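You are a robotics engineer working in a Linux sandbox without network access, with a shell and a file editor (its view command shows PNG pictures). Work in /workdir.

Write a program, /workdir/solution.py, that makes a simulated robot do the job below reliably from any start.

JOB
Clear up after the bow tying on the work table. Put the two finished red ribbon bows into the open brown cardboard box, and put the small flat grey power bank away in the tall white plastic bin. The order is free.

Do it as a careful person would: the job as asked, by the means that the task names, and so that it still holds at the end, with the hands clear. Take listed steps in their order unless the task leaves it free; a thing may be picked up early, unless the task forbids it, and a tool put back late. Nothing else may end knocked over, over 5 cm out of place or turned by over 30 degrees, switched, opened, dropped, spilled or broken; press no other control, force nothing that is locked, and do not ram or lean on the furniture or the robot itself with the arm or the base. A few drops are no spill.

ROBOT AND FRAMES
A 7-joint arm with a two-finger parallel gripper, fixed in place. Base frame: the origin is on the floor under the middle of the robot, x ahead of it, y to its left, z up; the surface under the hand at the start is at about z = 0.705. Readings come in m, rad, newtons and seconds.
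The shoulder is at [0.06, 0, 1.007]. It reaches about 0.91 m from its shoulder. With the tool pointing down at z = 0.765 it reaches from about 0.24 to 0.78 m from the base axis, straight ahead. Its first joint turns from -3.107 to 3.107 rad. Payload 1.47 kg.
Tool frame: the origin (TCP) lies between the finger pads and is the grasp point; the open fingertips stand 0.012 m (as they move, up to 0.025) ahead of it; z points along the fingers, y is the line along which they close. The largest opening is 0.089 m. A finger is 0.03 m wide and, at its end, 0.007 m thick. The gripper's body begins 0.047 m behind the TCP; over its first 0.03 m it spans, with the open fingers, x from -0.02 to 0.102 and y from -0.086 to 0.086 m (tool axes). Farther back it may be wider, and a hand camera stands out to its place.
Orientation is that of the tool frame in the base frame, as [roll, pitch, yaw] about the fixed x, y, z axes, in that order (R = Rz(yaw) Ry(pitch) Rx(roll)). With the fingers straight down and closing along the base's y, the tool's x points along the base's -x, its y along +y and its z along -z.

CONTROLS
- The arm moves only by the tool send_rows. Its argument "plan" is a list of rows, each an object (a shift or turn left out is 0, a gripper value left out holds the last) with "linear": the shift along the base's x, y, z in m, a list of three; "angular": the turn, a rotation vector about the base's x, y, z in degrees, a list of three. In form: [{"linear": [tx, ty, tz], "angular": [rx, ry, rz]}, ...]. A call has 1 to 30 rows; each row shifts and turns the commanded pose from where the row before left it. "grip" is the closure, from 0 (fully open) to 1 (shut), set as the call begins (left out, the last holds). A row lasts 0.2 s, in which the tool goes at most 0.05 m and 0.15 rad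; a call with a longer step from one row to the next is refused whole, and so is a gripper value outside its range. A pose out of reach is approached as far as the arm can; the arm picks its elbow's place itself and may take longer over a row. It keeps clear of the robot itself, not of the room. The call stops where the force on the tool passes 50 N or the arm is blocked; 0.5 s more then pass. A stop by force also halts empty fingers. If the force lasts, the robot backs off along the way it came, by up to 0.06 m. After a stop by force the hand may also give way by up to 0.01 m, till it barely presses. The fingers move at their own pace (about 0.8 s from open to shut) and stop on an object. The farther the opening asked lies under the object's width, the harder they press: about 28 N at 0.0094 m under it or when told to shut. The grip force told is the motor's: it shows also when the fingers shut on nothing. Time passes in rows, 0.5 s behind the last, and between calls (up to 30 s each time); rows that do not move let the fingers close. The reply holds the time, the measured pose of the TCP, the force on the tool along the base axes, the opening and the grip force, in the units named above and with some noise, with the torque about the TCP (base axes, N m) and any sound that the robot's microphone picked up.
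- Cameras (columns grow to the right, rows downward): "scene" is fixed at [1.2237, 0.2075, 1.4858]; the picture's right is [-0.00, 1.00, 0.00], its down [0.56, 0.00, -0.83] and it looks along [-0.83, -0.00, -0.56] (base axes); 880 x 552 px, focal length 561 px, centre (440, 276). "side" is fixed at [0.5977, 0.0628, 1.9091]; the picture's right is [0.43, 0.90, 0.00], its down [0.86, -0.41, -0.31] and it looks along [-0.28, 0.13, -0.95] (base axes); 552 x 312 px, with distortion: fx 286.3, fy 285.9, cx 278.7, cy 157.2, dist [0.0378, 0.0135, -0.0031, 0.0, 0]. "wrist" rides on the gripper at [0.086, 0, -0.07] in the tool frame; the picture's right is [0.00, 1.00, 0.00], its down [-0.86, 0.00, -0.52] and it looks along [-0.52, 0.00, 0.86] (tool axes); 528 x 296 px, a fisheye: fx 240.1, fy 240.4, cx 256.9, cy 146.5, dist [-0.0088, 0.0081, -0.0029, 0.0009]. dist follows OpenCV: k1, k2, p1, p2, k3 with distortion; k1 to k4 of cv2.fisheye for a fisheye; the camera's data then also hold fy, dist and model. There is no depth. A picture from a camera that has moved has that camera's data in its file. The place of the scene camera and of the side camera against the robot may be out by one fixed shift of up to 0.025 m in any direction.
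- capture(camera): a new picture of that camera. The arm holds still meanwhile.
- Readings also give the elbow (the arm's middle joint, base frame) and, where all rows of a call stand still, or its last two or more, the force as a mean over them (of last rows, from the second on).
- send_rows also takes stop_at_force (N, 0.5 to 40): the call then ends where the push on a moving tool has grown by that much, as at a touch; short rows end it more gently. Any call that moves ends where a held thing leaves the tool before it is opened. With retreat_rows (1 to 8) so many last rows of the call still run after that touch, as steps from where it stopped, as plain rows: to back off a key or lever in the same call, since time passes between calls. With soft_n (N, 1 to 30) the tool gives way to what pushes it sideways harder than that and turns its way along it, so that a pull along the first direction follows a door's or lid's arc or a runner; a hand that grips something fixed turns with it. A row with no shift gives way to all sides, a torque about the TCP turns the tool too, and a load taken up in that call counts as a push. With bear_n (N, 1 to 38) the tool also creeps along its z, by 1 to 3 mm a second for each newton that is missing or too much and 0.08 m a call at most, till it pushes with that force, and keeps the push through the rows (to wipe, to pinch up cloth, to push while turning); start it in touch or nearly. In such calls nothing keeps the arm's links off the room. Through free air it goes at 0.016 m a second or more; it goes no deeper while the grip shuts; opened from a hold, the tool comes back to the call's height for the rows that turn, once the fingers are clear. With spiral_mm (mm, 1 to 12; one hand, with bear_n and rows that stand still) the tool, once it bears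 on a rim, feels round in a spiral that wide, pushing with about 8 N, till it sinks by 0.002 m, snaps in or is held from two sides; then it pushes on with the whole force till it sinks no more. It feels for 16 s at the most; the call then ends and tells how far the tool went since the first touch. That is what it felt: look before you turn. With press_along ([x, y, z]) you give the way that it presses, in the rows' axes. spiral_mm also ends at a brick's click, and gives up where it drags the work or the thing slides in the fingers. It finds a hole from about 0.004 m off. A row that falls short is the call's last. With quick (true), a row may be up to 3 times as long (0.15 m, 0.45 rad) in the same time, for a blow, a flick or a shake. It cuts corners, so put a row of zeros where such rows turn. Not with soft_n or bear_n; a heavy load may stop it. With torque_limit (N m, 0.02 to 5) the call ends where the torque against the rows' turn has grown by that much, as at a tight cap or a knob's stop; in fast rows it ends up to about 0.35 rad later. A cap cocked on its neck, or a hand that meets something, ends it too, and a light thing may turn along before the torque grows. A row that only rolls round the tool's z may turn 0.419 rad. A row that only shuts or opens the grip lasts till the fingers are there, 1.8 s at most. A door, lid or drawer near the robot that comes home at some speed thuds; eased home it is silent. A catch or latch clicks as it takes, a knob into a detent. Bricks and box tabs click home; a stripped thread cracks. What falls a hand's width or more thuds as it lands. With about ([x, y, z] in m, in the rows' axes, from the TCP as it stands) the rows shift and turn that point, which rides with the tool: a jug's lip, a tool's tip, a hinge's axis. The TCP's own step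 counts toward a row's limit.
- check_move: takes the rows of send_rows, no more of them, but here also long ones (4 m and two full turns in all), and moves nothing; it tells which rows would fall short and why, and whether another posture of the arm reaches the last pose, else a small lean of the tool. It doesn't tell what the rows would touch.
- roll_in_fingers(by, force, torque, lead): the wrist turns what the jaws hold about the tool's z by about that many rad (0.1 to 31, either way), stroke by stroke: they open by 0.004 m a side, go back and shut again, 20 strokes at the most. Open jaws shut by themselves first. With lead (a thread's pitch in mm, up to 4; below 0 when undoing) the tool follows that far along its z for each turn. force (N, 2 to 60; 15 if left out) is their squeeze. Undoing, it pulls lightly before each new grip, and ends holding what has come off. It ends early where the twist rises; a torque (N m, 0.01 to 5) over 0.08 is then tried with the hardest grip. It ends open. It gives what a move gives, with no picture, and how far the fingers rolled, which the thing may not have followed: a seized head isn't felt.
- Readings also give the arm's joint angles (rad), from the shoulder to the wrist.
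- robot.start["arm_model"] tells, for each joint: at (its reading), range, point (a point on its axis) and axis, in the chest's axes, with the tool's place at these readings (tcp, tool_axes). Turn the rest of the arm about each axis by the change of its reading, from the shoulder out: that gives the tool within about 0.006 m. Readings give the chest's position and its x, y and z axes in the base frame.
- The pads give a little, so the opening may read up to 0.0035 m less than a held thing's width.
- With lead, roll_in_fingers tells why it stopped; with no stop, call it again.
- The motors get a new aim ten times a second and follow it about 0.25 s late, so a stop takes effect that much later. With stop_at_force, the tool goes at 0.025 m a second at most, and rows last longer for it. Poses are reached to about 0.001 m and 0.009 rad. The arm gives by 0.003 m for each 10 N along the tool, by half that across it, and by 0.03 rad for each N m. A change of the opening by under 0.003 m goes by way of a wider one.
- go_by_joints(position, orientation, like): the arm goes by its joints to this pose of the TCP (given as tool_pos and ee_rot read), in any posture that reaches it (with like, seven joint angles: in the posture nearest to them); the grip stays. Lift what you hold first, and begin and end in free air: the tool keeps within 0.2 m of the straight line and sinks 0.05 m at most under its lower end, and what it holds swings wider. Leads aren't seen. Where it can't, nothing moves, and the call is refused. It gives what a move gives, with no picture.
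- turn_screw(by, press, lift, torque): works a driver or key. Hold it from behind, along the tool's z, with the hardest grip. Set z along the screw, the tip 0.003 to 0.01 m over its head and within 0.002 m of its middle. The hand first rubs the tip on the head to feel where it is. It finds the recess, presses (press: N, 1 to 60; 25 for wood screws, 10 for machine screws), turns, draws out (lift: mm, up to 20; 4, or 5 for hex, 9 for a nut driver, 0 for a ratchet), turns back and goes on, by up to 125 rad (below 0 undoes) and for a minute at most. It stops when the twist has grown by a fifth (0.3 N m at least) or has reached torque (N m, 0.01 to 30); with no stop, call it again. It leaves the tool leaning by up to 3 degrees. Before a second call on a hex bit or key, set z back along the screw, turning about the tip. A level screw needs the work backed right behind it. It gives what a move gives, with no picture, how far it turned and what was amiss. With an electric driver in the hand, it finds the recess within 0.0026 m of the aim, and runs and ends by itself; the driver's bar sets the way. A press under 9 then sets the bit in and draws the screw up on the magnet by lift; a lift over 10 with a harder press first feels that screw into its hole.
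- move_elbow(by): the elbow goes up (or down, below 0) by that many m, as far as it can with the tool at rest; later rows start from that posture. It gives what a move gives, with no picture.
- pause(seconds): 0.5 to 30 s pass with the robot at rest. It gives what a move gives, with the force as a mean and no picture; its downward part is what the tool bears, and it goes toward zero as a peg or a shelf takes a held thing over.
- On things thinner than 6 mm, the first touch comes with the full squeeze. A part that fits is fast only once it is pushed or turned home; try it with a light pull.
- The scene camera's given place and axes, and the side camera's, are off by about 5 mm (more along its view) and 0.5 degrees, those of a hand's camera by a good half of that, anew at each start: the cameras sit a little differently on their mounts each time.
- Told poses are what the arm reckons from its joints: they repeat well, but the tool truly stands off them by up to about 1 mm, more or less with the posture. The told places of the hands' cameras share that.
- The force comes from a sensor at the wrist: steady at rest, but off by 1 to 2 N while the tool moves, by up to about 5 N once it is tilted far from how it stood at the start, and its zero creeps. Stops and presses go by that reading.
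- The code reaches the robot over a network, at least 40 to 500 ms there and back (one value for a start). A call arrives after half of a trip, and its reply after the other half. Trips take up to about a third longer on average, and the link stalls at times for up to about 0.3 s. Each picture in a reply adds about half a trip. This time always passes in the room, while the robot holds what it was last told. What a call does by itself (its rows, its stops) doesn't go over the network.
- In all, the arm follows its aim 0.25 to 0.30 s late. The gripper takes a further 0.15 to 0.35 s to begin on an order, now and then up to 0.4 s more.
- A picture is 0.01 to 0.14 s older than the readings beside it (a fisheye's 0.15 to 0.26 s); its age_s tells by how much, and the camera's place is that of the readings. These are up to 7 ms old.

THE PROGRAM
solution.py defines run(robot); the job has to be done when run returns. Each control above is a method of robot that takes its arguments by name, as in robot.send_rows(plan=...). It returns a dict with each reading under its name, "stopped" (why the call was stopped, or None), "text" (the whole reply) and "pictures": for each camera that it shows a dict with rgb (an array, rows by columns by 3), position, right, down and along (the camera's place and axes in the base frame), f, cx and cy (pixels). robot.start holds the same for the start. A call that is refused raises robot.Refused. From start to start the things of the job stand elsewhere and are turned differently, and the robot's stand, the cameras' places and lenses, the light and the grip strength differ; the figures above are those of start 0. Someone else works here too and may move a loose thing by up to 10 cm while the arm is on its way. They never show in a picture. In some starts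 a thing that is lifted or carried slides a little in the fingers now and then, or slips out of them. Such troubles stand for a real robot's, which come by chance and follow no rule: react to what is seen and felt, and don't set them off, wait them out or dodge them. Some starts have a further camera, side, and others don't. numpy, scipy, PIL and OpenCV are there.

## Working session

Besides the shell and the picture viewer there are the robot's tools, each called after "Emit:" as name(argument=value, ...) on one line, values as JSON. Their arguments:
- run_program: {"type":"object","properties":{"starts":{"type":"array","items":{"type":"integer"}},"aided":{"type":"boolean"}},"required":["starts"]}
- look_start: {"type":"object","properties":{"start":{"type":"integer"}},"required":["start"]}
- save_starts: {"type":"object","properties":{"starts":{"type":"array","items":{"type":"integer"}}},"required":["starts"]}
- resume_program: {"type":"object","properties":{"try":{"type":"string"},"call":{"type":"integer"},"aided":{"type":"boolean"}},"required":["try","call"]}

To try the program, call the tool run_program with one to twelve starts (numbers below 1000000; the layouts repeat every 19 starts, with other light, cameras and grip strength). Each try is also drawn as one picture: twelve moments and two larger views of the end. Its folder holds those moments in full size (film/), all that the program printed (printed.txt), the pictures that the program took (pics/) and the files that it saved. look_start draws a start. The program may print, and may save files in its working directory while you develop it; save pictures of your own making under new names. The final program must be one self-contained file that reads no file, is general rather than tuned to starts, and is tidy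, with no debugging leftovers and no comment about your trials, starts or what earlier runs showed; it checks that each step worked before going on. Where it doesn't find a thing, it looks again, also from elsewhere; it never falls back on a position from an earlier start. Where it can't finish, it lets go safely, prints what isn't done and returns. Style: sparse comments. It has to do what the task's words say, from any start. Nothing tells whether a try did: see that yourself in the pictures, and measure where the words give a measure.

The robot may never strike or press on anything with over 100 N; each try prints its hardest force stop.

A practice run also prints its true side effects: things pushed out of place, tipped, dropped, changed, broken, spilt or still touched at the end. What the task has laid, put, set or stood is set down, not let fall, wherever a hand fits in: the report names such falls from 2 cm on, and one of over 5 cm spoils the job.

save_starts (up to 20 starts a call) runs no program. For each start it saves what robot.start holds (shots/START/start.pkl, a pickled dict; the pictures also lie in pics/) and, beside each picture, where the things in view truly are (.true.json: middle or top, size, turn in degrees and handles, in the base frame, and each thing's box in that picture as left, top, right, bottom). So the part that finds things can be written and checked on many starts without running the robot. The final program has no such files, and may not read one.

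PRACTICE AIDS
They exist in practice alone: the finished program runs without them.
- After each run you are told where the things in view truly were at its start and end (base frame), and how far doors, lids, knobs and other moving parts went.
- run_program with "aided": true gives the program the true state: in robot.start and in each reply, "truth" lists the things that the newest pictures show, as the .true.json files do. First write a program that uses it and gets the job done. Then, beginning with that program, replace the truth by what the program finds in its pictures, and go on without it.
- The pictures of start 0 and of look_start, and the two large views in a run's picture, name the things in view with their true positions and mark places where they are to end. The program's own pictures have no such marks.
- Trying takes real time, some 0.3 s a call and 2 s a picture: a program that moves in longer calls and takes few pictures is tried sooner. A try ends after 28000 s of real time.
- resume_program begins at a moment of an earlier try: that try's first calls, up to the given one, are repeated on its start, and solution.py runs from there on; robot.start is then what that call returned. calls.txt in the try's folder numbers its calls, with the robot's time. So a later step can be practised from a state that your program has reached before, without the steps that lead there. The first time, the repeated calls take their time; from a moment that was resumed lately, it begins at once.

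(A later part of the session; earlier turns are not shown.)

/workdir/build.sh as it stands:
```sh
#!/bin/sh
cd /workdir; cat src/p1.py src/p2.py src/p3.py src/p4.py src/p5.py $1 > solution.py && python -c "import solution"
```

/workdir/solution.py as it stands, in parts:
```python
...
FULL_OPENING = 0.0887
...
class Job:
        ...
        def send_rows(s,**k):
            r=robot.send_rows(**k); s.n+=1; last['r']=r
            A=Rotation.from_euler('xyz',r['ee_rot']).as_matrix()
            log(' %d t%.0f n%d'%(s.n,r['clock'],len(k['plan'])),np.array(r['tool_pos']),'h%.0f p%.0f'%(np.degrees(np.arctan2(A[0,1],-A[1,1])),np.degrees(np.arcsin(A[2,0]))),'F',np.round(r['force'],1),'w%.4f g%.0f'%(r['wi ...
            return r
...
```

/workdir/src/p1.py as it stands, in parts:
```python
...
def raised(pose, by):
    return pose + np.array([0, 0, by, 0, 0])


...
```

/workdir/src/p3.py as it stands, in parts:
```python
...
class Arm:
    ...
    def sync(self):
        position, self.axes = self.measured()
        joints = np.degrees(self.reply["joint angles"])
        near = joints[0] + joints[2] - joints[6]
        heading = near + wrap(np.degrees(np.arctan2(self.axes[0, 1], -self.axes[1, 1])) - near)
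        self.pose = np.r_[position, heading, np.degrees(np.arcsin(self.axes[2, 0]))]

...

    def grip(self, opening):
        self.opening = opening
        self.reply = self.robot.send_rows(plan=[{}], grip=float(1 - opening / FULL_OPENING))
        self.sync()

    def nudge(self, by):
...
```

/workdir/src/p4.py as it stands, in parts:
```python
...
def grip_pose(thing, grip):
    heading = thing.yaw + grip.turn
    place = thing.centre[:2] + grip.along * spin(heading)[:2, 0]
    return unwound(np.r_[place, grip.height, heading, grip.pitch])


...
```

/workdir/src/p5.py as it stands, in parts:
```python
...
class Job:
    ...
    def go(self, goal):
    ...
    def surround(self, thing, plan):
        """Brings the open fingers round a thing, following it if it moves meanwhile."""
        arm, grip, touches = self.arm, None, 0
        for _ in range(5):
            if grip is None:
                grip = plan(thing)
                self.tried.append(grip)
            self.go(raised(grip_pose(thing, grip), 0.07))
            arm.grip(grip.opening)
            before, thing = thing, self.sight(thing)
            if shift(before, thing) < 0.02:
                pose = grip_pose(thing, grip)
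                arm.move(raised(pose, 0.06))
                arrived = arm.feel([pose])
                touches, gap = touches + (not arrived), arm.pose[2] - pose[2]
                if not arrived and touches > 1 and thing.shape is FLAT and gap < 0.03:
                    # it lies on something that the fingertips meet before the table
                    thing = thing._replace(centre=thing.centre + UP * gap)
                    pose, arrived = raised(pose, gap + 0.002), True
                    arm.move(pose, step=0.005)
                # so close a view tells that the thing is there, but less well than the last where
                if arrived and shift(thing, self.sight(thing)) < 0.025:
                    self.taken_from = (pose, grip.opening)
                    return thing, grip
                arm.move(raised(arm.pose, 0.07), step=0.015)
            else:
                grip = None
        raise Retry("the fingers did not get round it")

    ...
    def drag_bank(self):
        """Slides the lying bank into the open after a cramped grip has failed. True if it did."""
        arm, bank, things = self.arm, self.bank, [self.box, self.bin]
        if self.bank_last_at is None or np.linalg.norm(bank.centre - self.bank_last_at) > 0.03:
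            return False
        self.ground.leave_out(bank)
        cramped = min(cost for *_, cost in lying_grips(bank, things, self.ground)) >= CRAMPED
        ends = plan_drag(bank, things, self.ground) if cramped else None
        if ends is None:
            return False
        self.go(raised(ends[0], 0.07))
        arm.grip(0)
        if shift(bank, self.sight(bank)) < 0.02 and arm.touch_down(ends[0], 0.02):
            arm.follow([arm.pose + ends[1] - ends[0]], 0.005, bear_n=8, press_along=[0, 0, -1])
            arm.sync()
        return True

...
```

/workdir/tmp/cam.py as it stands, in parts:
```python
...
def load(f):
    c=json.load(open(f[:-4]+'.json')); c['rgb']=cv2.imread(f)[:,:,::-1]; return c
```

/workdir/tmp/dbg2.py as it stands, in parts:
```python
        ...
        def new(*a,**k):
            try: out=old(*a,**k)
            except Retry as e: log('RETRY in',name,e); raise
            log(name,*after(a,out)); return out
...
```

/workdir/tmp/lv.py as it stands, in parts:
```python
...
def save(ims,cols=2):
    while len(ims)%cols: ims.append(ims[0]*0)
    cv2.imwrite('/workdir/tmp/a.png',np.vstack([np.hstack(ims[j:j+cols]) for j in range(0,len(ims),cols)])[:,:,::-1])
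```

View /workdir/tmp/a.png

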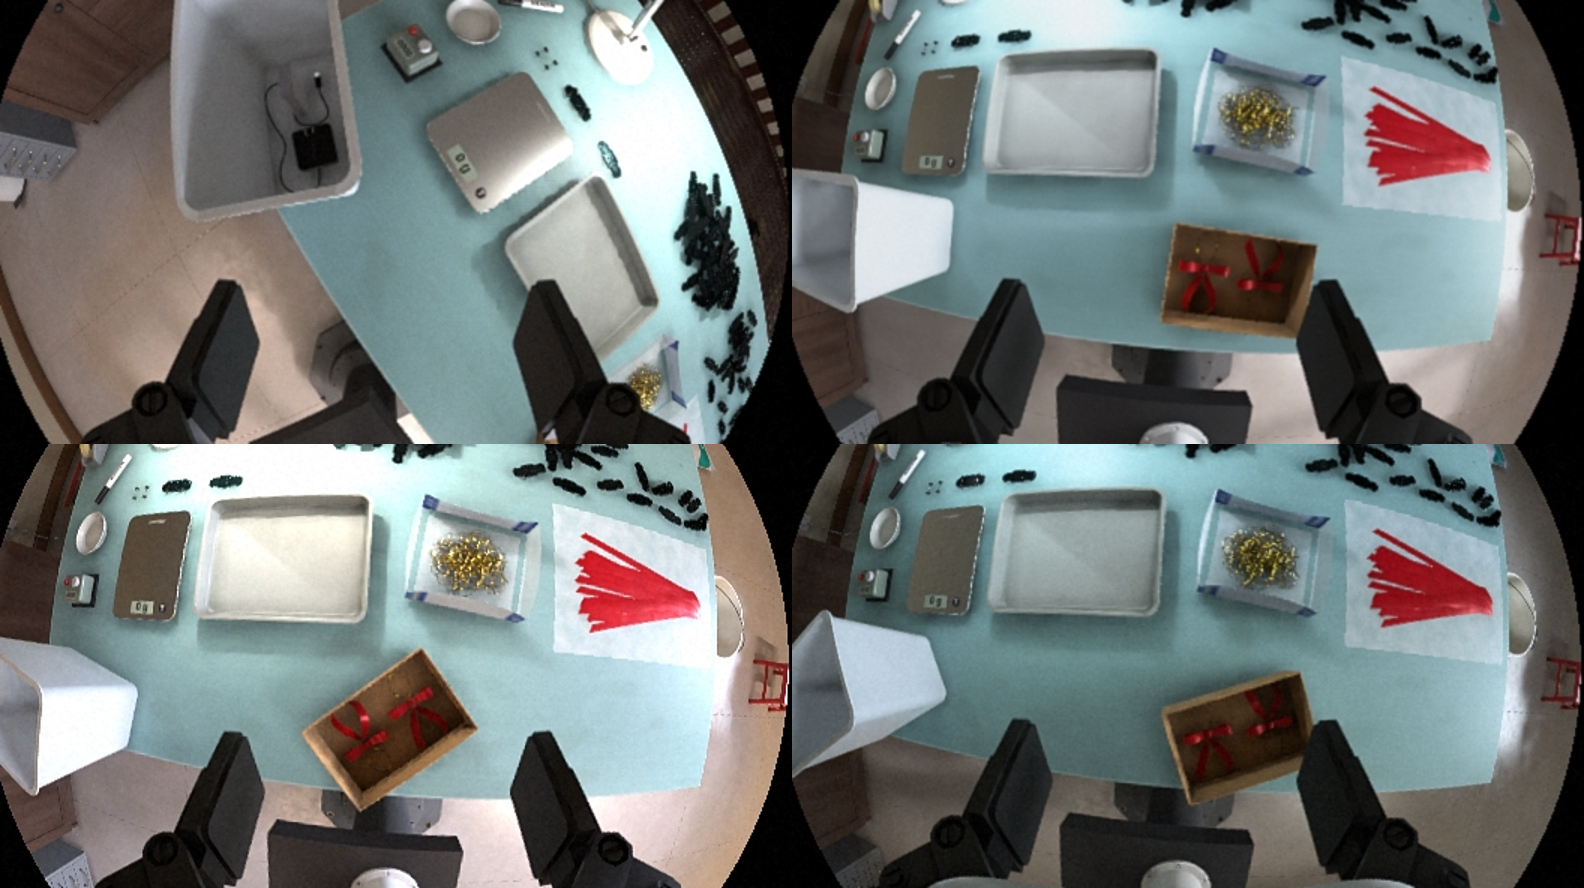

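```bash
cd /workdir && cp -r src tmp/src_v4 && python - <<'E'
p='src/p5.py'; s=open(p).read()
a="""        self.go(raised(ends[0], 0.07))
        arm.grip(0)
"""
b="""        arm.grip(0)
        self.go(raised(ends[0], 0.07))
"""
assert a in s; s=s.replace(a,b)
a="""            self.go(raised(grip_pose(thing, grip), 0.07))
            arm.grip(grip.opening)
"""
b="""            arm.grip(grip.opening)
            self.go(raised(grip_pose(thing, grip), 0.07))
"""
assert a in s; s=s.replace(a,b)
open(p,'w').write(s)
from PIL import Image
import glob
fs=sorted(glob.glob('runs/036_start200/pics/*_wrist.png'))
print(fs[-5:])
W=Image.new('RGB',(1584,444))
for i,f in enumerate((fs[-3],fs[-1])): W.paste(Image.open(f).convert('RGB').resize((792,444)),(i*792,0))
W.save('tmp/a.png')
E
cat runs/036_start200/printed.txt
```

```text
['runs/036_start200/pics/129_wrist.png', 'runs/036_start200/pics/141_wrist.png', 'runs/036_start200/pics/144_wrist.png', 'runs/036_start200/pics/147_wrist.png', 'runs/036_start200/pics/149_wrist.png']
Looking again: a thing is not as it was
Done.
```

View /workdir/tmp/a.png

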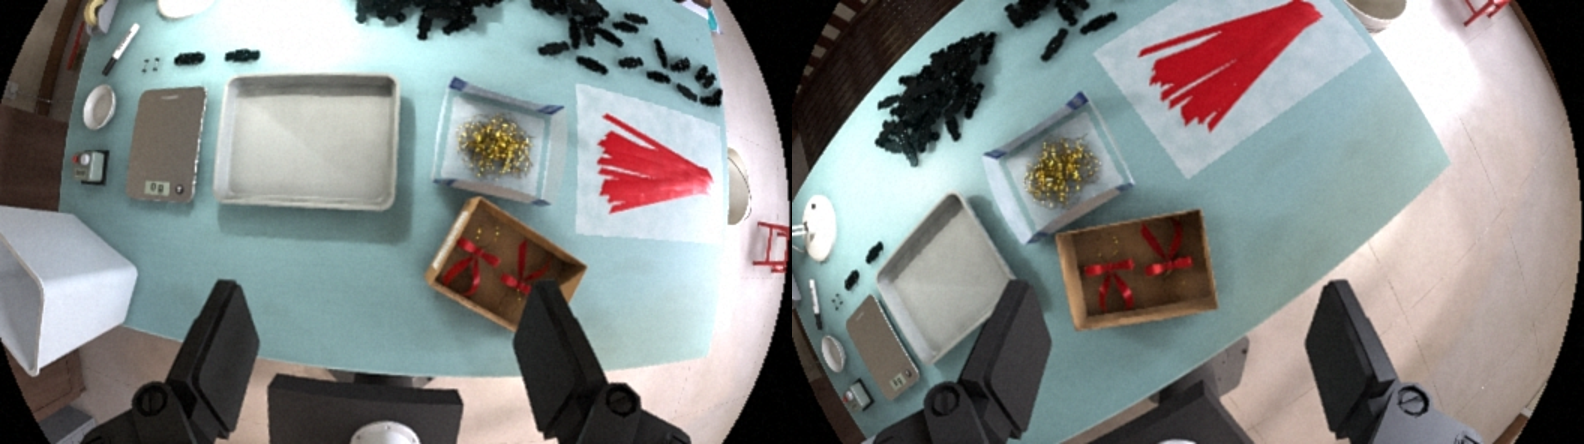

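```bash
cd /workdir && python - <<'E'
p='src/p3.py'; s=open(p).read()
a="""    def grip(self, opening):
        self.opening = opening
        self.reply = self.robot.send_rows(plan=[{}], grip=float(1 - opening / FULL_OPENING))
        self.sync()
"""
b="""    def settle(self, **options):
        self.reply = self.robot.send_rows(plan=[{}], **options)
        self.sync()

    def grip(self, opening):
        self.opening = opening
        self.settle(grip=float(1 - opening / FULL_OPENING))
"""
assert a in s; s=s.replace(a,b); open(p,'w').write(s)
p='src/p5.py'; s=open(p).read()
a="""            self.go(raised(grip_pose(thing, grip), 0.07))
"""
assert s.count(a)==1; s=s.replace(a,a+"            arm.settle()\n")
open(p,'w').write(s)
E
./build.sh && cp solution.py tmp/final_v2.py && diff tmp/final_v1.py solution.py; tail -3 solution.py
```

```text
723a724,727
>     def settle(self, **options):
>         self.reply = self.robot.send_rows(plan=[{}], **options)
>         self.sync()
> 
726,727c730
<         self.reply = self.robot.send_rows(plan=[{}], grip=float(1 - opening / FULL_OPENING))
<         self.sync()
---
>         self.settle(grip=float(1 - opening / FULL_OPENING))
847c850
<     poses[:, :3] -= tool_axes(poses) @ point
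---
>     poses[:, :3] -= (tool_axes(poses) @ point[..., None])[..., 0]
936,938c939,942
<     rise = bank.shape.height / 2 + 0.015 * np.abs(np.sin(np.radians(pitch)))
<     top = bank.centre + UP * rise[:, None]
<     ends = np.array([poses_placing(UP * fingertip(0), top + pull, heading, pitch)
---
>     # a tilted finger touches with the lower edge of its end
>     tips = np.c_[-0.014 * np.sign(pitch), 0 * pitch, 0 * pitch + fingertip(0)]
>     top = np.tile(bank.centre + UP * bank.shape.height / 2, (len(pitch), 1))
>     ends = np.array([poses_placing(tips, top + pull, heading, pitch)
1141d1144
<             self.go(raised(grip_pose(thing, grip), 0.07))
1142a1146,1147
>             self.go(raised(grip_pose(thing, grip), 0.07))
>             arm.settle()
1276d1280
<         self.go(raised(ends[0], 0.07))
1277a1282
>         self.go(raised(ends[0], 0.07))
    job.let_go()
    left = job.left_to_do()
    print("Not done: " + "; ".join(left) if left else "Done.")
```

Emit:
run_program(starts=[212,213,214,215,216,217,218,219,220,221,222,223])

```text
start 212: the program ran to its end; ended at 253 s after 99 calls; force stops 0; side effects: none; picture: runs/039_start212/film.png
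truly, at the start (base frame, m): small packing box middle [0.381, -0.11, 0.745], turned 39.0 degrees; ribbon bow middle [0.599, 0.23, 0.713], turned -94.0 degrees; grey power bank middle [0.3, 0.27, 0.715], turned 90.0 degrees; white plastic bin middle [0.29, 0.663, 0.84], turned 94.0 degrees
truly, at the end (base frame, m): small packing box middle [0.381, -0.11, 0.745], turned 39.0 degrees; grey power bank middle [0.289, 0.699, 0.765], turned 20.0 degrees; white plastic bin middle [0.29, 0.663, 0.84], turned 94.0 degrees
truly, parts that move: kitchen scale tare button slides from 0 (shut) to 2 (open) mm: -0 at the start, -0 to -0 on the way, -0 at the end; tally counter count key slides from 0 (shut) to 5 (open) mm: -0 at the start, -0 to -0 on the way, -0 at the end; tally counter clear key slides from 0 (shut) to 5 (open) mm: -0 at the start, -0 to -0 on the way, -0 at the end
Done.

start 213: the program ran to its end; ended at 201 s after 100 calls; force stops 0; side effects: none; picture: runs/039_start213/film.png
truly, at the start (base frame, m): ribbon bow middle [0.586, 0.187, 0.713], turned 96.0 degrees; small packing box middle [0.394, -0.021, 0.745], turned 150.0 degrees; ribbon bow middle [0.6, 0.28, 0.713], turned -94.0 degrees; grey power bank middle [0.3, 0.32, 0.715], turned 90.0 degrees; white plastic bin middle [0.298, 0.637, 0.84], turned -97.0 degrees
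truly, at the end (base frame, m): ribbon bow middle [0.363, -0.059, 0.713], turned 61.0 degrees; small packing box middle [0.394, -0.021, 0.745], turned 150.0 degrees; ribbon bow middle [0.426, 0.02, 0.714], turned -121.0 degrees; grey power bank middle [0.294, 0.581, 0.765], turned 54.0 degrees; white plastic bin middle [0.298, 0.637, 0.84], turned -97.0 degrees
truly, parts that move: kitchen scale tare button slides from 0 (shut) to 2 (open) mm: -0 at the start, -0 to -0 on the way, -0 at the end; tally counter count key slides from 0 (shut) to 5 (open) mm: -0 at the start, -0 to -0 on the way, -0 at the end; tally counter clear key slides from 0 (shut) to 5 (open) mm: -0 at the start, -0 to -0 on the way, -0 at the end
Done.

start 214: the program ran to its end; ended at 243 s after 99 calls; force stops 0; side effects: none; picture: runs/039_start214/film.png
truly, at the start (base frame, m): ribbon bow middle [0.636, 0.187, 0.713], turned 96.0 degrees; small packing box middle [0.325, -0.005, 0.745], turned -168.0 degrees; ribbon bow middle [0.649, 0.28, 0.713], turned -94.0 degrees; grey power bank middle [0.35, 0.32, 0.715], turned 90.0 degrees; white plastic bin middle [0.37, 0.57, 0.84], turned 90.0 degrees
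truly, at the end (base frame, m): ribbon bow middle [0.327, -0.062, 0.713], turned 103.0 degrees; small packing box middle [0.325, -0.005, 0.745], turned -168.0 degrees; ribbon bow middle [0.324, 0.046, 0.714], turned -77.0 degrees; grey power bank middle [0.37, 0.605, 0.765], turned -164.0 degrees; white plastic bin middle [0.37, 0.57, 0.84], turned 90.0 degrees
truly, parts that move: kitchen scale tare button slides from 0 (shut) to 2 (open) mm: -0 at the start, -0 to -0 on the way, -0 at the end; tally counter count key slides from 0 (shut) to 5 (open) mm: -0 at the start, -0 to -0 on the way, -0 at the end; tally counter clear key slides from 0 (shut) to 5 (open) mm: -0 at the start, -0 to -0 on the way, -0 at the end
Done.

start 215: the program ran to its end; ended at 372 s after 157 calls; force stops 0; side effects: none; picture: runs/039_start215/film.png
truly, at the start (base frame, m): ribbon bow middle [0.636, 0.137, 0.713], turned 96.0 degrees; small packing box middle [0.432, 0.057, 0.745], turned 179.0 degrees; ribbon bow middle [0.649, 0.23, 0.713], turned -94.0 degrees; grey power bank middle [0.35, 0.27, 0.715], turned 90.0 degrees; white plastic bin middle [0.353, 0.496, 0.84], turned 3.0 degrees
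truly, at the end (base frame, m): ribbon bow middle [0.413, -0.009, 0.713], turned 92.0 degrees; small packing box middle [0.422, 0.041, 0.745], turned 178.0 degrees; ribbon bow middle [0.434, 0.092, 0.713], turned -93.0 degrees; grey power bank middle [0.395, 0.498, 0.765], turned -144.0 degrees; white plastic bin middle [0.353, 0.496, 0.84], turned 3.0 degrees
truly, parts that move: kitchen scale tare button slides from 0 (shut) to 2 (open) mm: -0 at the start, -0 to -0 on the way, -0 at the end; tally counter count key slides from 0 (shut) to 5 (open) mm: -0 at the start, -0 to -0 on the way, -0 at the end; tally counter clear key slides from 0 (shut) to 5 (open) mm: -0 at the start, -0 to -0 on the way, -0 at the end
Looking again: it slipped out of the fingers
Looking again: it slipped out of the fingers
Done.

start 216: the program ran to its end; ended at 199 s after 99 calls; force stops 0; side effects: none; picture: runs/039_start216/film.png
truly, at the start (base frame, m): ribbon bow middle [0.586, 0.137, 0.713], turned 96.0 degrees; small packing box middle [0.388, -0.093, 0.745], turned 135.0 degrees; grey power bank middle [0.3, 0.27, 0.715], turned 90.0 degrees; white plastic bin middle [0.32, 0.52, 0.84], turned 90.0 degrees
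truly, at the end (base frame, m): ribbon bow middle [0.349, -0.124, 0.714], turned 48.0 degrees; small packing box middle [0.388, -0.093, 0.745], turned 135.0 degrees; ribbon bow middle [0.431, -0.064, 0.714], turned -134.0 degrees; grey power bank middle [0.321, 0.556, 0.765], turned -162.0 degrees; white plastic bin middle [0.32, 0.52, 0.84], turned 90.0 degrees
truly, parts that move: kitchen scale tare button slides from 0 (shut) to 2 (open) mm: -0 at the start, -0 to -0 on the way, -0 at the end; tally counter count key slides from 0 (shut) to 5 (open) mm: -0 at the start, -0 to -0 on the way, -0 at the end; tally counter clear key slides from 0 (shut) to 5 (open) mm: -0 at the start, -0 to -0 on the way, -0 at the end
Done.

start 217: the program ran to its end; ended at 284 s after 138 calls; force stops 0; side effects: none; picture: runs/039_start217/film.png
truly, at the start (base frame, m): ribbon bow middle [0.636, 0.137, 0.713], turned 96.0 degrees; small packing box middle [0.347, -0.018, 0.745], turned 49.0 degrees; ribbon bow middle [0.649, 0.23, 0.713], turned -94.0 degrees; grey power bank middle [0.35, 0.27, 0.715], turned 90.0 degrees; white plastic bin middle [0.323, 0.548, 0.84], turned 92.0 degrees
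truly, at the end (base frame, m): small packing box middle [0.347, -0.018, 0.745], turned 49.0 degrees; grey power bank middle [0.322, 0.581, 0.767], turned 92.0 degrees; white plastic bin middle [0.323, 0.548, 0.84], turned 92.0 degrees
truly, parts that move: kitchen scale tare button slides from 0 (shut) to 2 (open) mm: -0 at the start, -0 to -0 on the way, -0 at the end; tally counter count key slides from 0 (shut) to 5 (open) mm: -0 at the start, -0 to -0 on the way, -0 at the end; tally counter clear key slides from 0 (shut) to 5 (open) mm: -0 at the start, -0 to -0 on the way, -0 at the end
Looking again: it slipped out of the fingers
Looking again: it slipped out of the fingers
Done.

start 218: the program ran to its end; ended at 316 s after 141 calls; force stops 0; side effects: none; picture: runs/039_start218/film.png
truly, at the start (base frame, m): ribbon bow middle [0.636, 0.087, 0.713], turned 96.0 degrees; small packing box middle [0.328, -0.173, 0.745], turned 9.0 degrees; ribbon bow middle [0.649, 0.18, 0.713], turned -94.0 degrees; grey power bank middle [0.35, 0.22, 0.715], turned 90.0 degrees; white plastic bin middle [0.375, 0.484, 0.84], turned -70.0 degrees
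truly, at the end (base frame, m): ribbon bow middle [0.311, -0.126, 0.713], turned 100.0 degrees; small packing box middle [0.328, -0.173, 0.745], turned 9.0 degrees; ribbon bow middle [0.345, -0.222, 0.714], turned -79.0 degrees; grey power bank middle [0.389, 0.441, 0.765], turned -128.0 degrees; white plastic bin middle [0.375, 0.484, 0.84], turned -70.0 degrees
truly, parts that move: kitchen scale tare button slides from 0 (shut) to 2 (open) mm: -0 at the start, -0 to -0 on the way, -0 at the end; tally counter count key slides from 0 (shut) to 5 (open) mm: -0 at the start, -0 to -0 on the way, -0 at the end; tally counter clear key slides from 0 (shut) to 5 (open) mm: -0 at the start, -0 to -0 on the way, -0 at the end
Looking again: it slipped out of the fingers
Done.

start 219: the program ran to its end; ended at 517 s after 210 calls; force stops 0; side effects: none; picture: runs/039_start219/film.png
truly, at the start (base frame, m): ribbon bow middle [0.586, 0.087, 0.713], turned 96.0 degrees; small packing box middle [0.404, -0.168, 0.745], turned 155.0 degrees; ribbon bow middle [0.6, 0.18, 0.713], turned -94.0 degrees; grey power bank middle [0.3, 0.22, 0.715], turned 90.0 degrees; white plastic bin middle [0.316, 0.656, 0.84], turned 67.0 degrees
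truly, at the end (base frame, m): ribbon bow middle [0.376, -0.209, 0.713], turned 67.0 degrees; small packing box middle [0.404, -0.168, 0.745], turned 155.0 degrees; ribbon bow middle [0.431, -0.124, 0.714], turned -115.0 degrees; grey power bank middle [0.332, 0.689, 0.765], turned -4.0 degrees; white plastic bin middle [0.316, 0.656, 0.84], turned 68.0 degrees
truly, parts that move: kitchen scale tare button slides from 0 (shut) to 2 (open) mm: -0 at the start, -0 to -0 on the way, -0 at the end; tally counter count key slides from 0 (shut) to 5 (open) mm: -0 at the start, -0 to -0 on the way, -0 at the end; tally counter clear key slides from 0 (shut) to 5 (open) mm: -0 at the start, -0 to -0 on the way, -0 at the end
Looking again: it slipped out of the fingers
Looking again: it slipped out of the fingers
Looking again: it slipped out of the fingers
Done.

start 220: the program ran to its end; ended at 234 s after 101 calls; force stops 0; side effects: none; picture: runs/039_start220/film.png
truly, at the start (base frame, m): ribbon bow middle [0.636, 0.187, 0.713], turned 96.0 degrees; small packing box middle [0.335, 0.059, 0.745], turned -24.0 degrees; ribbon bow middle [0.649, 0.28, 0.713], turned -94.0 degrees; grey power bank middle [0.35, 0.32, 0.715], turned 90.0 degrees; white plastic bin middle [0.355, 0.564, 0.84], turned 62.0 degrees
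truly, at the end (base frame, m): ribbon bow middle [0.306, 0.014, 0.713], turned 68.0 degrees; small packing box middle [0.335, 0.059, 0.745], turned -24.0 degrees; ribbon bow middle [0.364, 0.101, 0.714], turned -113.0 degrees; grey power bank middle [0.375, 0.602, 0.765], turned -47.0 degrees; white plastic bin middle [0.355, 0.564, 0.84], turned 62.0 degrees
truly, parts that move: kitchen scale tare button slides from 0 (shut) to 2 (open) mm: -0 at the start, -0 to -0 on the way, -0 at the end; tally counter count key slides from 0 (shut) to 5 (open) mm: -0 at the start, -0 to -0 on the way, -0 at the end; tally counter clear key slides from 0 (shut) to 5 (open) mm: -0 at the start, -0 to -0 on the way, -0 at the end
Done.

start 221: the program ran to its end; ended at 231 s after 100 calls; force stops 0; side effects: none; picture: runs/039_start221/film.png
truly, at the start (base frame, m): ribbon bow middle [0.636, 0.137, 0.713], turned 96.0 degrees; small packing box middle [0.365, 0.005, 0.745], turned 142.0 degrees; ribbon bow middle [0.649, 0.23, 0.713], turned -94.0 degrees; grey power bank middle [0.35, 0.27, 0.715], turned 90.0 degrees; white plastic bin middle [0.343, 0.73, 0.84], turned 68.0 degrees
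truly, at the end (base frame, m): ribbon bow middle [0.327, -0.029, 0.713], turned 55.0 degrees; small packing box middle [0.365, 0.005, 0.745], turned 142.0 degrees; ribbon bow middle [0.4, 0.041, 0.714], turned -127.0 degrees; grey power bank middle [0.359, 0.754, 0.765], turned 107.0 degrees; white plastic bin middle [0.343, 0.73, 0.84], turned 68.0 degrees
truly, parts that move: kitchen scale tare button slides from 0 (shut) to 2 (open) mm: -0 at the start, -0 to -0 on the way, -0 at the end; tally counter count key slides from 0 (shut) to 5 (open) mm: -0 at the start, -0 to -0 on the way, -0 at the end; tally counter clear key slides from 0 (shut) to 5 (open) mm: -0 at the start, -0 to -0 on the way, -0 at the end
Done.

start 222: the program ran to its end; ended at 545 s after 269 calls; force stops 0; side effects: none; picture: runs/039_start222/film.png
truly, at the start (base frame, m): ribbon bow middle [0.636, 0.137, 0.713], turned 96.0 degrees; small packing box middle [0.388, -0.072, 0.745], turned 176.0 degrees; ribbon bow middle [0.649, 0.23, 0.713], turned -94.0 degrees; grey power bank middle [0.35, 0.27, 0.715], turned 90.0 degrees; white plastic bin middle [0.409, 0.583, 0.84], turned 88.0 degrees
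truly, at the end (base frame, m): ribbon bow middle [0.384, -0.018, 0.713], turned 90.0 degrees; small packing box middle [0.388, -0.072, 0.745], turned 176.0 degrees; ribbon bow middle [0.391, -0.122, 0.714], turned -93.0 degrees; grey power bank middle [0.413, 0.658, 0.765], turned -129.0 degrees; white plastic bin middle [0.409, 0.591, 0.84], turned 88.0 degrees
truly, parts that move: kitchen scale tare button slides from 0 (shut) to 2 (open) mm: -0 at the start, -0 to -0 on the way, -0 at the end; tally counter count key slides from 0 (shut) to 5 (open) mm: -0 at the start, -0 to -0 on the way, -0 at the end; tally counter clear key slides from 0 (shut) to 5 (open) mm: -0 at the start, -0 to -0 on the way, -0 at the end
Looking again: it slipped out of the fingers
Looking again: it slipped out of the fingers
Looking again: it slipped out of the fingers
Looking again: it slipped out of the fingers
Looking again: it slipped out of the fingers
Looking again: it slipped out of the fingers
Looking again: it slipped out of the fingers
Done.

start 223: the program ran to its end; ended at 351 s after 164 calls; force stops 0; side effects: none; picture: runs/039_start223/film.png
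truly, at the start (base frame, m): ribbon bow middle [0.586, 0.187, 0.713], turned 96.0 degrees; small packing box middle [0.306, 0.074, 0.745], turned -139.0 degrees; ribbon bow middle [0.599, 0.28, 0.713], turned -94.0 degrees; grey power bank middle [0.3, 0.32, 0.715], turned 90.0 degrees; white plastic bin middle [0.284, 0.598, 0.84], turned 76.0 degrees
truly, at the end (base frame, m): ribbon bow middle [0.333, 0.029, 0.713], turned 133.0 degrees; small packing box middle [0.306, 0.074, 0.745], turned -139.0 degrees; ribbon bow middle [0.279, 0.119, 0.713], turned -50.0 degrees; grey power bank middle [0.29, 0.633, 0.767], turned -104.0 degrees; white plastic bin middle [0.284, 0.598, 0.84], turned 76.0 degrees
truly, parts that move: kitchen scale tare button slides from 0 (shut) to 2 (open) mm: -0 at the start, -0 to -0 on the way, -0 at the end; tally counter count key slides from 0 (shut) to 5 (open) mm: -0 at the start, -0 to -0 on the way, -0 at the end
Looking again: it slipped out of the fingers
Looking again: the power bank slid to the fingertips
Done.
```

```bash
cd /workdir && python - <<'E'
from PIL import Image, ImageDraw
import glob
W=Image.new('RGB',(528*3,296*4))
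for i,s in enumerate(range(212,224)):
    fs=sorted(glob.glob(f'runs/039_start{s}/pics/*_wrist.png'),key=lambda f:int(f.split('/')[-1].split('_')[0]))
    import json
    # the last picture from the first viewpoint
    pick=None
    for f in fs[::-1]:
        p=json.load(open(f[:-3]+'json'))['position']
        if abs(p[1]-0.04)<0.05 and p[2]>1.2: pick=f;break
    im=Image.open(pick).convert('RGB'); ImageDraw.Draw(im).text((5,5),f'{s} {pick[-13:]}',fill=(255,255,0))
    W.paste(im,((i%3)*528,(i//3)*296))
W.save('tmp/a.png')
E
```

```text
(no output)
```

View /workdir/tmp/a.png

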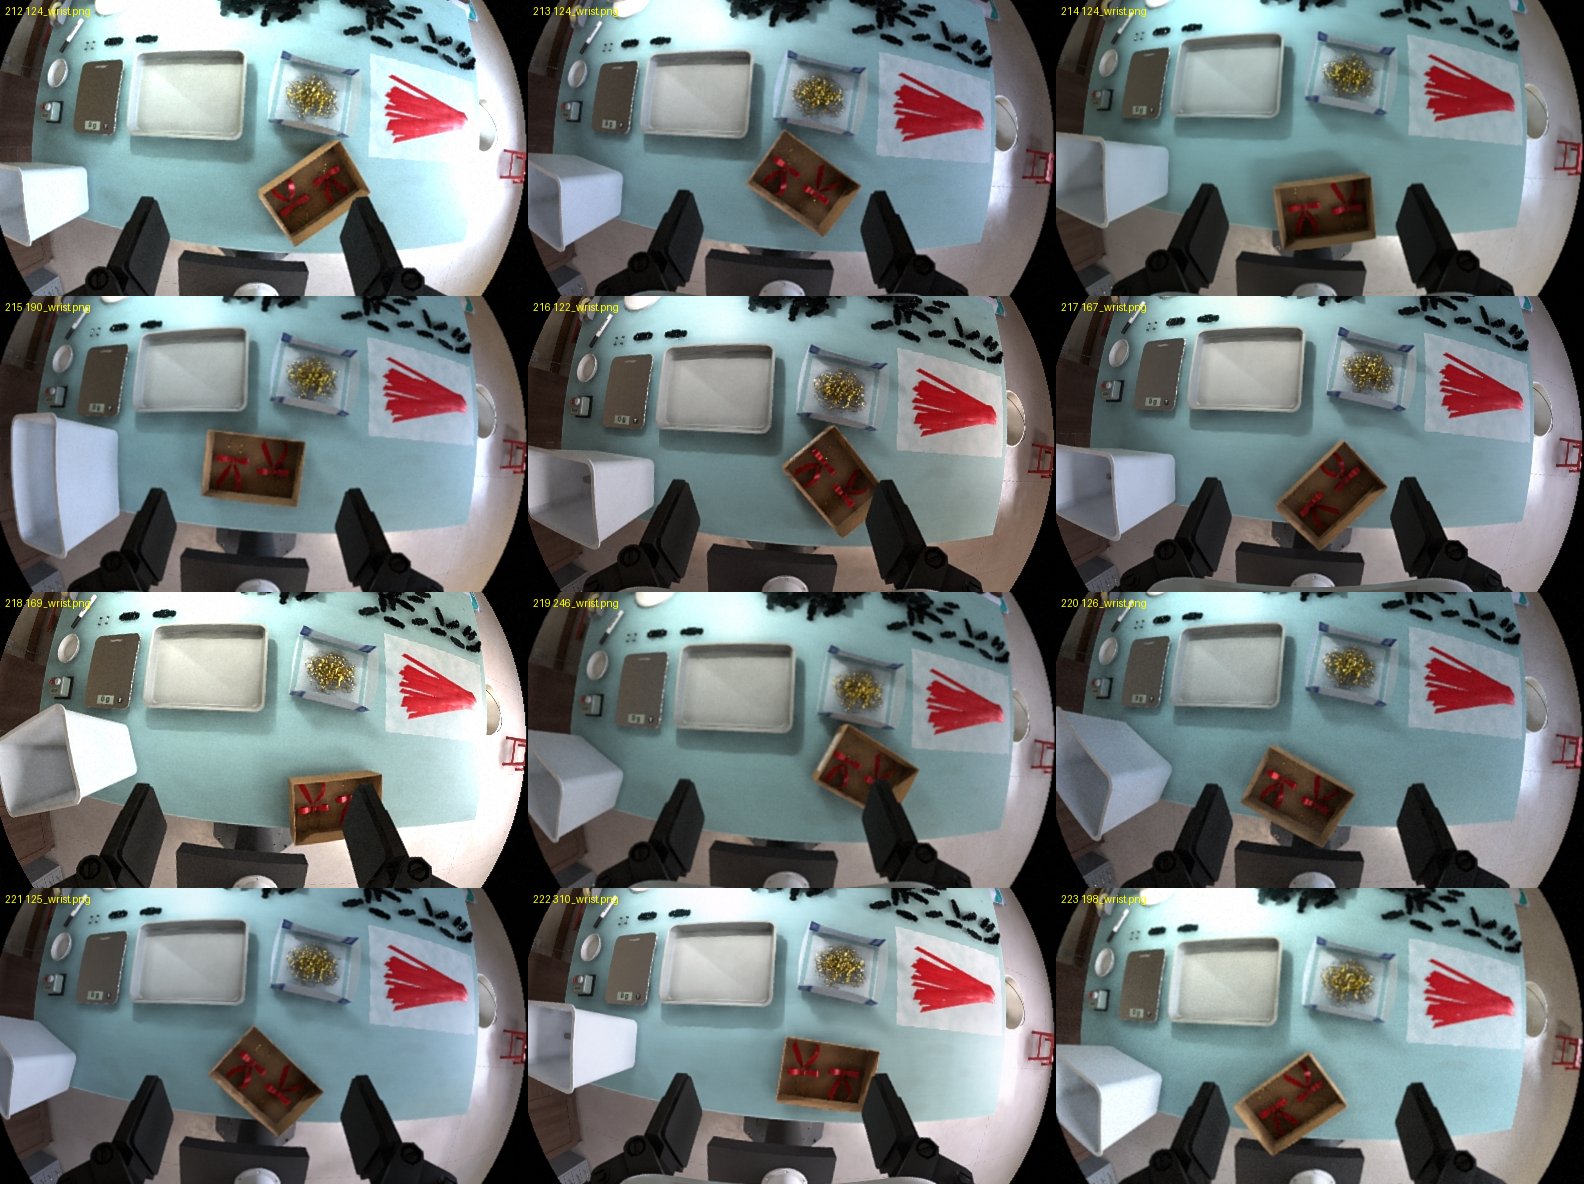

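View /workdir/runs/039_start222/film.png

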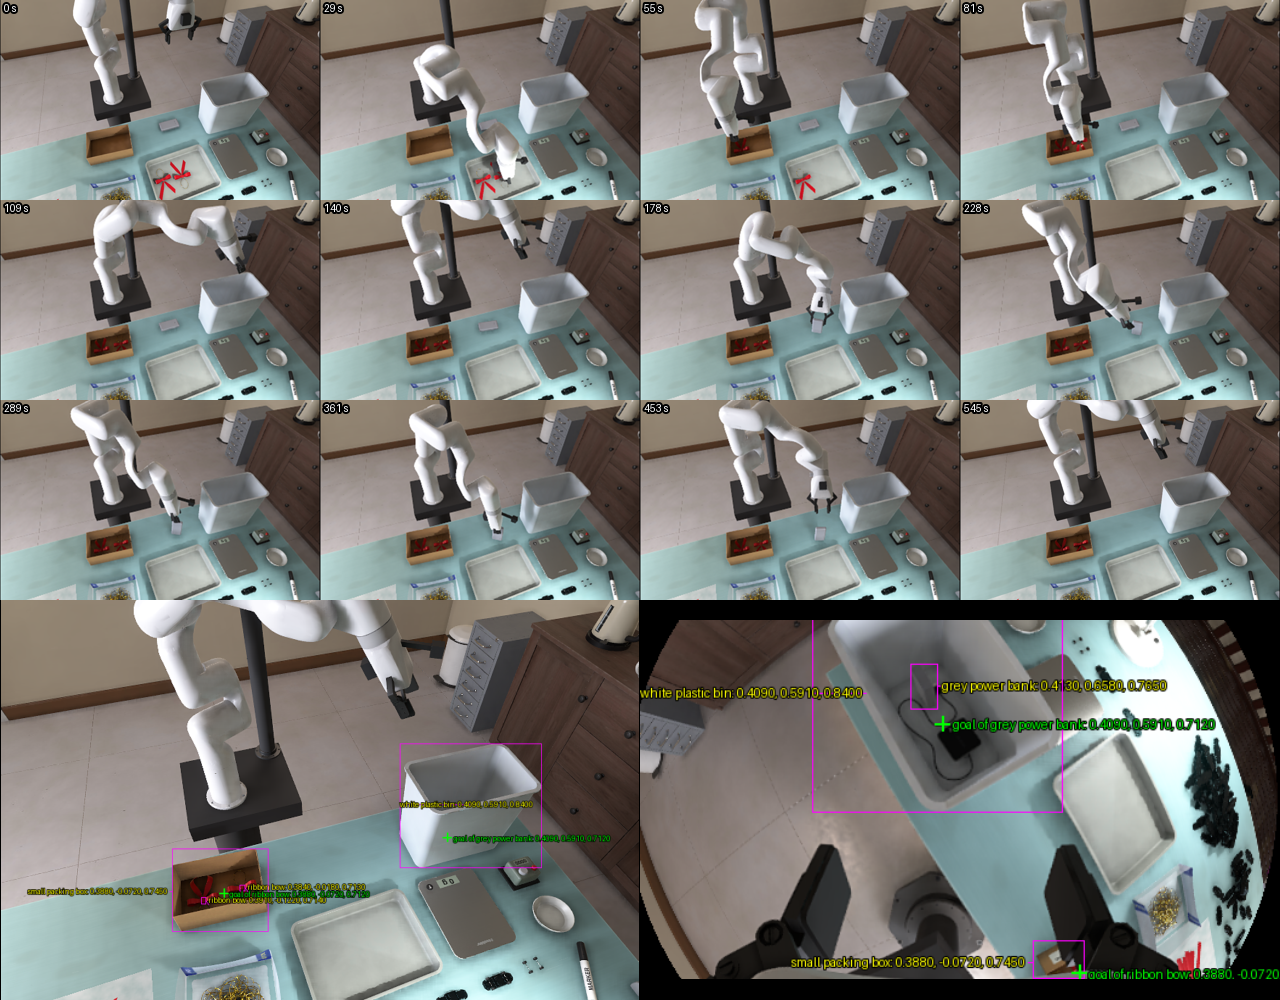

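```bash
cd /workdir && ./build.sh tmp/debug.py
```

```text
(no output)
```

Emit:
run_program(starts=[222,215,219,217], aided=true)

```text
start 222: the program ran to its end; ended at 207 s after 100 calls; force stops 0; side effects: none; picture: runs/040_start222/film.png
truly, at the start (base frame, m): ribbon bow middle [0.636, 0.137, 0.713], turned 96.0 degrees; small packing box middle [0.388, -0.072, 0.745], turned 176.0 degrees; ribbon bow middle [0.649, 0.23, 0.713], turned -94.0 degrees; grey power bank middle [0.35, 0.27, 0.715], turned 90.0 degrees; white plastic bin middle [0.409, 0.583, 0.84], turned 88.0 degrees
truly, at the end (base frame, m): ribbon bow middle [0.384, -0.02, 0.713], turned 87.0 degrees; small packing box middle [0.388, -0.072, 0.745], turned 176.0 degrees; ribbon bow middle [0.391, -0.124, 0.714], turned -93.0 degrees; grey power bank middle [0.412, 0.63, 0.765], turned -151.0 degrees; white plastic bin middle [0.409, 0.583, 0.84], turned 88.0 degrees
truly, parts that move: kitchen scale tare button slides from 0 (shut) to 2 (open) mm: -0 at the start, -0 to -0 on the way, -0 at the end; tally counter count key slides from 0 (shut) to 5 (open) mm: -0 at the start, -0 to -0 on the way, -0 at the end; tally counter clear key slides from 0 (shut) to 5 (open) mm: -0 at the start, -0 to -0 on the way, -0 at the end
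Done.

start 215: the program ran to its end; ended at 283 s after 117 calls; force stops 0; side effects: none; picture: runs/040_start215/film.png
truly, at the start (base frame, m): ribbon bow middle [0.636, 0.137, 0.713], turned 96.0 degrees; small packing box middle [0.432, 0.057, 0.745], turned 179.0 degrees; ribbon bow middle [0.649, 0.23, 0.713], turned -94.0 degrees; grey power bank middle [0.35, 0.27, 0.715], turned 90.0 degrees; white plastic bin middle [0.353, 0.496, 0.84], turned 3.0 degrees
truly, at the end (base frame, m): ribbon bow middle [0.424, 0.007, 0.713], turned 90.0 degrees; small packing box middle [0.432, 0.057, 0.745], turned 179.0 degrees; ribbon bow middle [0.441, 0.107, 0.714], turned -91.0 degrees; grey power bank middle [0.389, 0.498, 0.765], turned -150.0 degrees; white plastic bin middle [0.353, 0.496, 0.84], turned 3.0 degrees
truly, parts that move: kitchen scale tare button slides from 0 (shut) to 2 (open) mm: -0 at the start, -0 to -0 on the way, -0 at the end; tally counter count key slides from 0 (shut) to 5 (open) mm: -0 at the start, -0 to -0 on the way, -0 at the end; tally counter clear key slides from 0 (shut) to 5 (open) mm: -0 at the start, -0 to -0 on the way, -0 at the end
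Done.

start 219: the program ran to its end; ended at 243 s after 104 calls; force stops 0; side effects: none; picture: runs/040_start219/film.png
truly, at the start (base frame, m): ribbon bow middle [0.586, 0.087, 0.713], turned 96.0 degrees; small packing box middle [0.404, -0.168, 0.745], turned 155.0 degrees; ribbon bow middle [0.6, 0.18, 0.713], turned -94.0 degrees; grey power bank middle [0.3, 0.22, 0.715], turned 90.0 degrees; white plastic bin middle [0.316, 0.656, 0.84], turned 67.0 degrees
truly, at the end (base frame, m): ribbon bow middle [0.376, -0.209, 0.713], turned 68.0 degrees; small packing box middle [0.404, -0.168, 0.745], turned 155.0 degrees; ribbon bow middle [0.431, -0.124, 0.714], turned -115.0 degrees; grey power bank middle [0.335, 0.705, 0.765], turned 28.0 degrees; white plastic bin middle [0.316, 0.656, 0.84], turned 68.0 degrees
truly, parts that move: kitchen scale tare button slides from 0 (shut) to 2 (open) mm: -0 at the start, -0 to -0 on the way, -0 at the end; tally counter count key slides from 0 (shut) to 5 (open) mm: -0 at the start, -0 to -0 on the way, -0 at the end; tally counter clear key slides from 0 (shut) to 5 (open) mm: -0 at the start, -0 to -0 on the way, -0 at the end
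Done.

start 217: the program ran to its end; ended at 207 s after 100 calls; force stops 0; side effects: none; picture: runs/040_start217/film.png
truly, at the start (base frame, m): ribbon bow middle [0.636, 0.137, 0.713], turned 96.0 degrees; small packing box middle [0.347, -0.018, 0.745], turned 49.0 degrees; ribbon bow middle [0.649, 0.23, 0.713], turned -94.0 degrees; grey power bank middle [0.35, 0.27, 0.715], turned 90.0 degrees; white plastic bin middle [0.323, 0.548, 0.84], turned 92.0 degrees
truly, at the end (base frame, m): ribbon bow middle [0.395, -0.044, 0.713], turned -36.0 degrees; small packing box middle [0.347, -0.018, 0.745], turned 49.0 degrees; grey power bank middle [0.322, 0.585, 0.765], turned -154.0 degrees; white plastic bin middle [0.323, 0.548, 0.84], turned 92.0 degrees
truly, parts that move: kitchen scale tare button slides from 0 (shut) to 2 (open) mm: -0 at the start, -0 to -0 on the way, -0 at the end; tally counter count key slides from 0 (shut) to 5 (open) mm: -0 at the start, -0 to -0 on the way, -0 at the end; tally counter clear key slides from 0 (shut) to 5 (open) mm: -0 at the start, -0 to -0 on the way, -0 at the end
Done.
```

```bash
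cd /workdir && ./build.sh && cat > tmp/sheet.py <<'E'
import sys,glob,json
from PIL import Image, ImageDraw
run=sys.argv[1]; a,b=int(sys.argv[2]),int(sys.argv[3]); zmax=float(sys.argv[4]) if len(sys.argv)>4 else 9
fs=sorted(glob.glob(f'runs/{run}/pics/*_wrist.png'),key=lambda f:int(f.split('/')[-1].split('_')[0]))
sel=[]
for f in fs:
    n=int(f.split('/')[-1].split('_')[0]); p=json.load(open(f[:-3]+'json'))['position']
    if a<=n<=b and p[2]<zmax: sel.append((n,f,p))
C=5 if len(sel)>12 else 3; w=320 if C==5 else 528; h=w*296//528
W=Image.new('RGB',(w*C,h*((len(sel)+C-1)//C)))
for i,(n,f,p) in enumerate(sel):
    im=Image.open(f).convert('RGB').resize((w,h)); ImageDraw.Draw(im).text((3,3),f'{n} {p[0]:.2f} {p[1]:.2f} {p[2]:.2f}',fill=(255,255,0))
    W.paste(im,((i%C)*w,(i//C)*h))
W.save('tmp/a.png'); print(len(sel))
E
python tmp/sheet.py 039_start222 70 330 1.15; sed -n '60,280p' runs/039_start222/calls.txt | awk '{printf "%s:%s%s ",$1,$2,substr($4,1,1)}' | fold -w 200
```

```text
39
60:115.9c 61:117.7s 62:121.0s 63:121.0c 64:122.6s 65:125.1s 66:127.9s 67:130.5s 68:132.0s 69:135.7s 70:135.8c 71:139.6s 72:139.6c 73:146.7s 74:149.2s 75:149.2c 76:151.3s 77:158.2s 78:160.0s 79:160.9s 
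80:160.9c 81:162.7s 82:166.0s 83:166.1c 84:167.8s 85:170.2s 86:175.7s 87:177.8s 88:181.9s 89:183.1s 90:185.8s 91:187.8s 92:193.4s 93:194.2s 94:194.3c 95:196.1s 96:199.4s 97:199.4c 98:201.0s 99:201.1c 
100:203.6s 101:203.7c 102:206.6s 103:208.7s 104:212.2s 105:213.6g 106:213.7c 107:217.4s 108:217.5c 109:227.8s 110:227.9c 111:230.1s 112:230.2c 113:231.4s 114:235.0s 115:235.1c 116:237.3s 117:240.9s 11
8:241.7s 119:241.8c 120:243.6s 121:246.8s 122:246.9c 123:248.7s 124:248.8c 125:251.3s 126:251.3c 127:254.6s 128:256.6s 129:260.3s 130:260.4c 131:264.1s 132:264.2c 133:273.0s 134:273.1c 135:275.3s 136:
275.4c 137:276.7s 138:280.2s 139:280.3c 140:282.5s 141:286.0s 142:286.9s 143:287.0c 144:288.7s 145:292.0s 146:292.1c 147:294.2s 148:294.3c 149:296.8s 150:296.9c 151:300.2s 152:302.0s 153:306.1s 154:30
6.2c 155:309.9s 156:310.0c 157:317.5s 158:320.0s 159:320.0c 160:321.7s 161:325.6s 162:326.4s 163:326.5c 164:328.3s 165:331.5s 166:331.6c 167:333.2s 168:335.6s 169:340.5s 170:341.5s 171:343.0s 172:345.
6s 173:347.6s 174:353.0s 175:353.9s 176:354.0c 177:355.7s 178:359.0s 179:359.1c 180:361.1s 181:361.1c 182:363.6s 183:364.4s 184:366.2s 185:370.0s 186:371.3g 187:371.4c 188:375.1s 189:375.2c 190:385.4s
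 191:385.5c 192:387.7s 193:387.8c 194:389.5s 195:393.0s 196:393.1c 197:395.4s 198:399.2s 199:400.0s 200:400.1c 201:401.9s 202:405.1s 203:405.2c 204:406.8s 205:406.9c 206:409.4s 207:409.4c 208:412.0s 2
09:413.8s 210:417.9s 211:418.0c 212:421.7s 213:421.8c 214:428.5s 215:430.9s 216:431.0c 217:432.8s 218:436.6s 219:437.4s 220:437.5c 221:439.3s 222:442.5s 223:442.6c 224:444.2s 225:446.6s 226:453.3s 227
:454.9s 228:461.7s 229:462.6s 230:462.7c 231:466.4s 232:466.5c 233:476.1s 234:476.1c 235:478.3s 236:478.4c 237:479.9s 238:483.2s 239:483.3c 240:485.3s 241:488.9s 242:489.8s 243:489.8c 244:491.6s 245:4
94.9s 246:494.9c 247:496.7s 248:496.8c 249:499.3s 250:499.4c 251:503.7s 252:503.8c 253:508.7s 254:508.8c 255:515.5s 256:519.0s 257:521.0s 258:523.3s 259:524.5s 260:531.2s 261:532.6s 262:534.1s 263:535
.8s 264:535.8c 265:536.8s 266:541.3s 267:541.3c 268:545.1s 269:545.1c 
```

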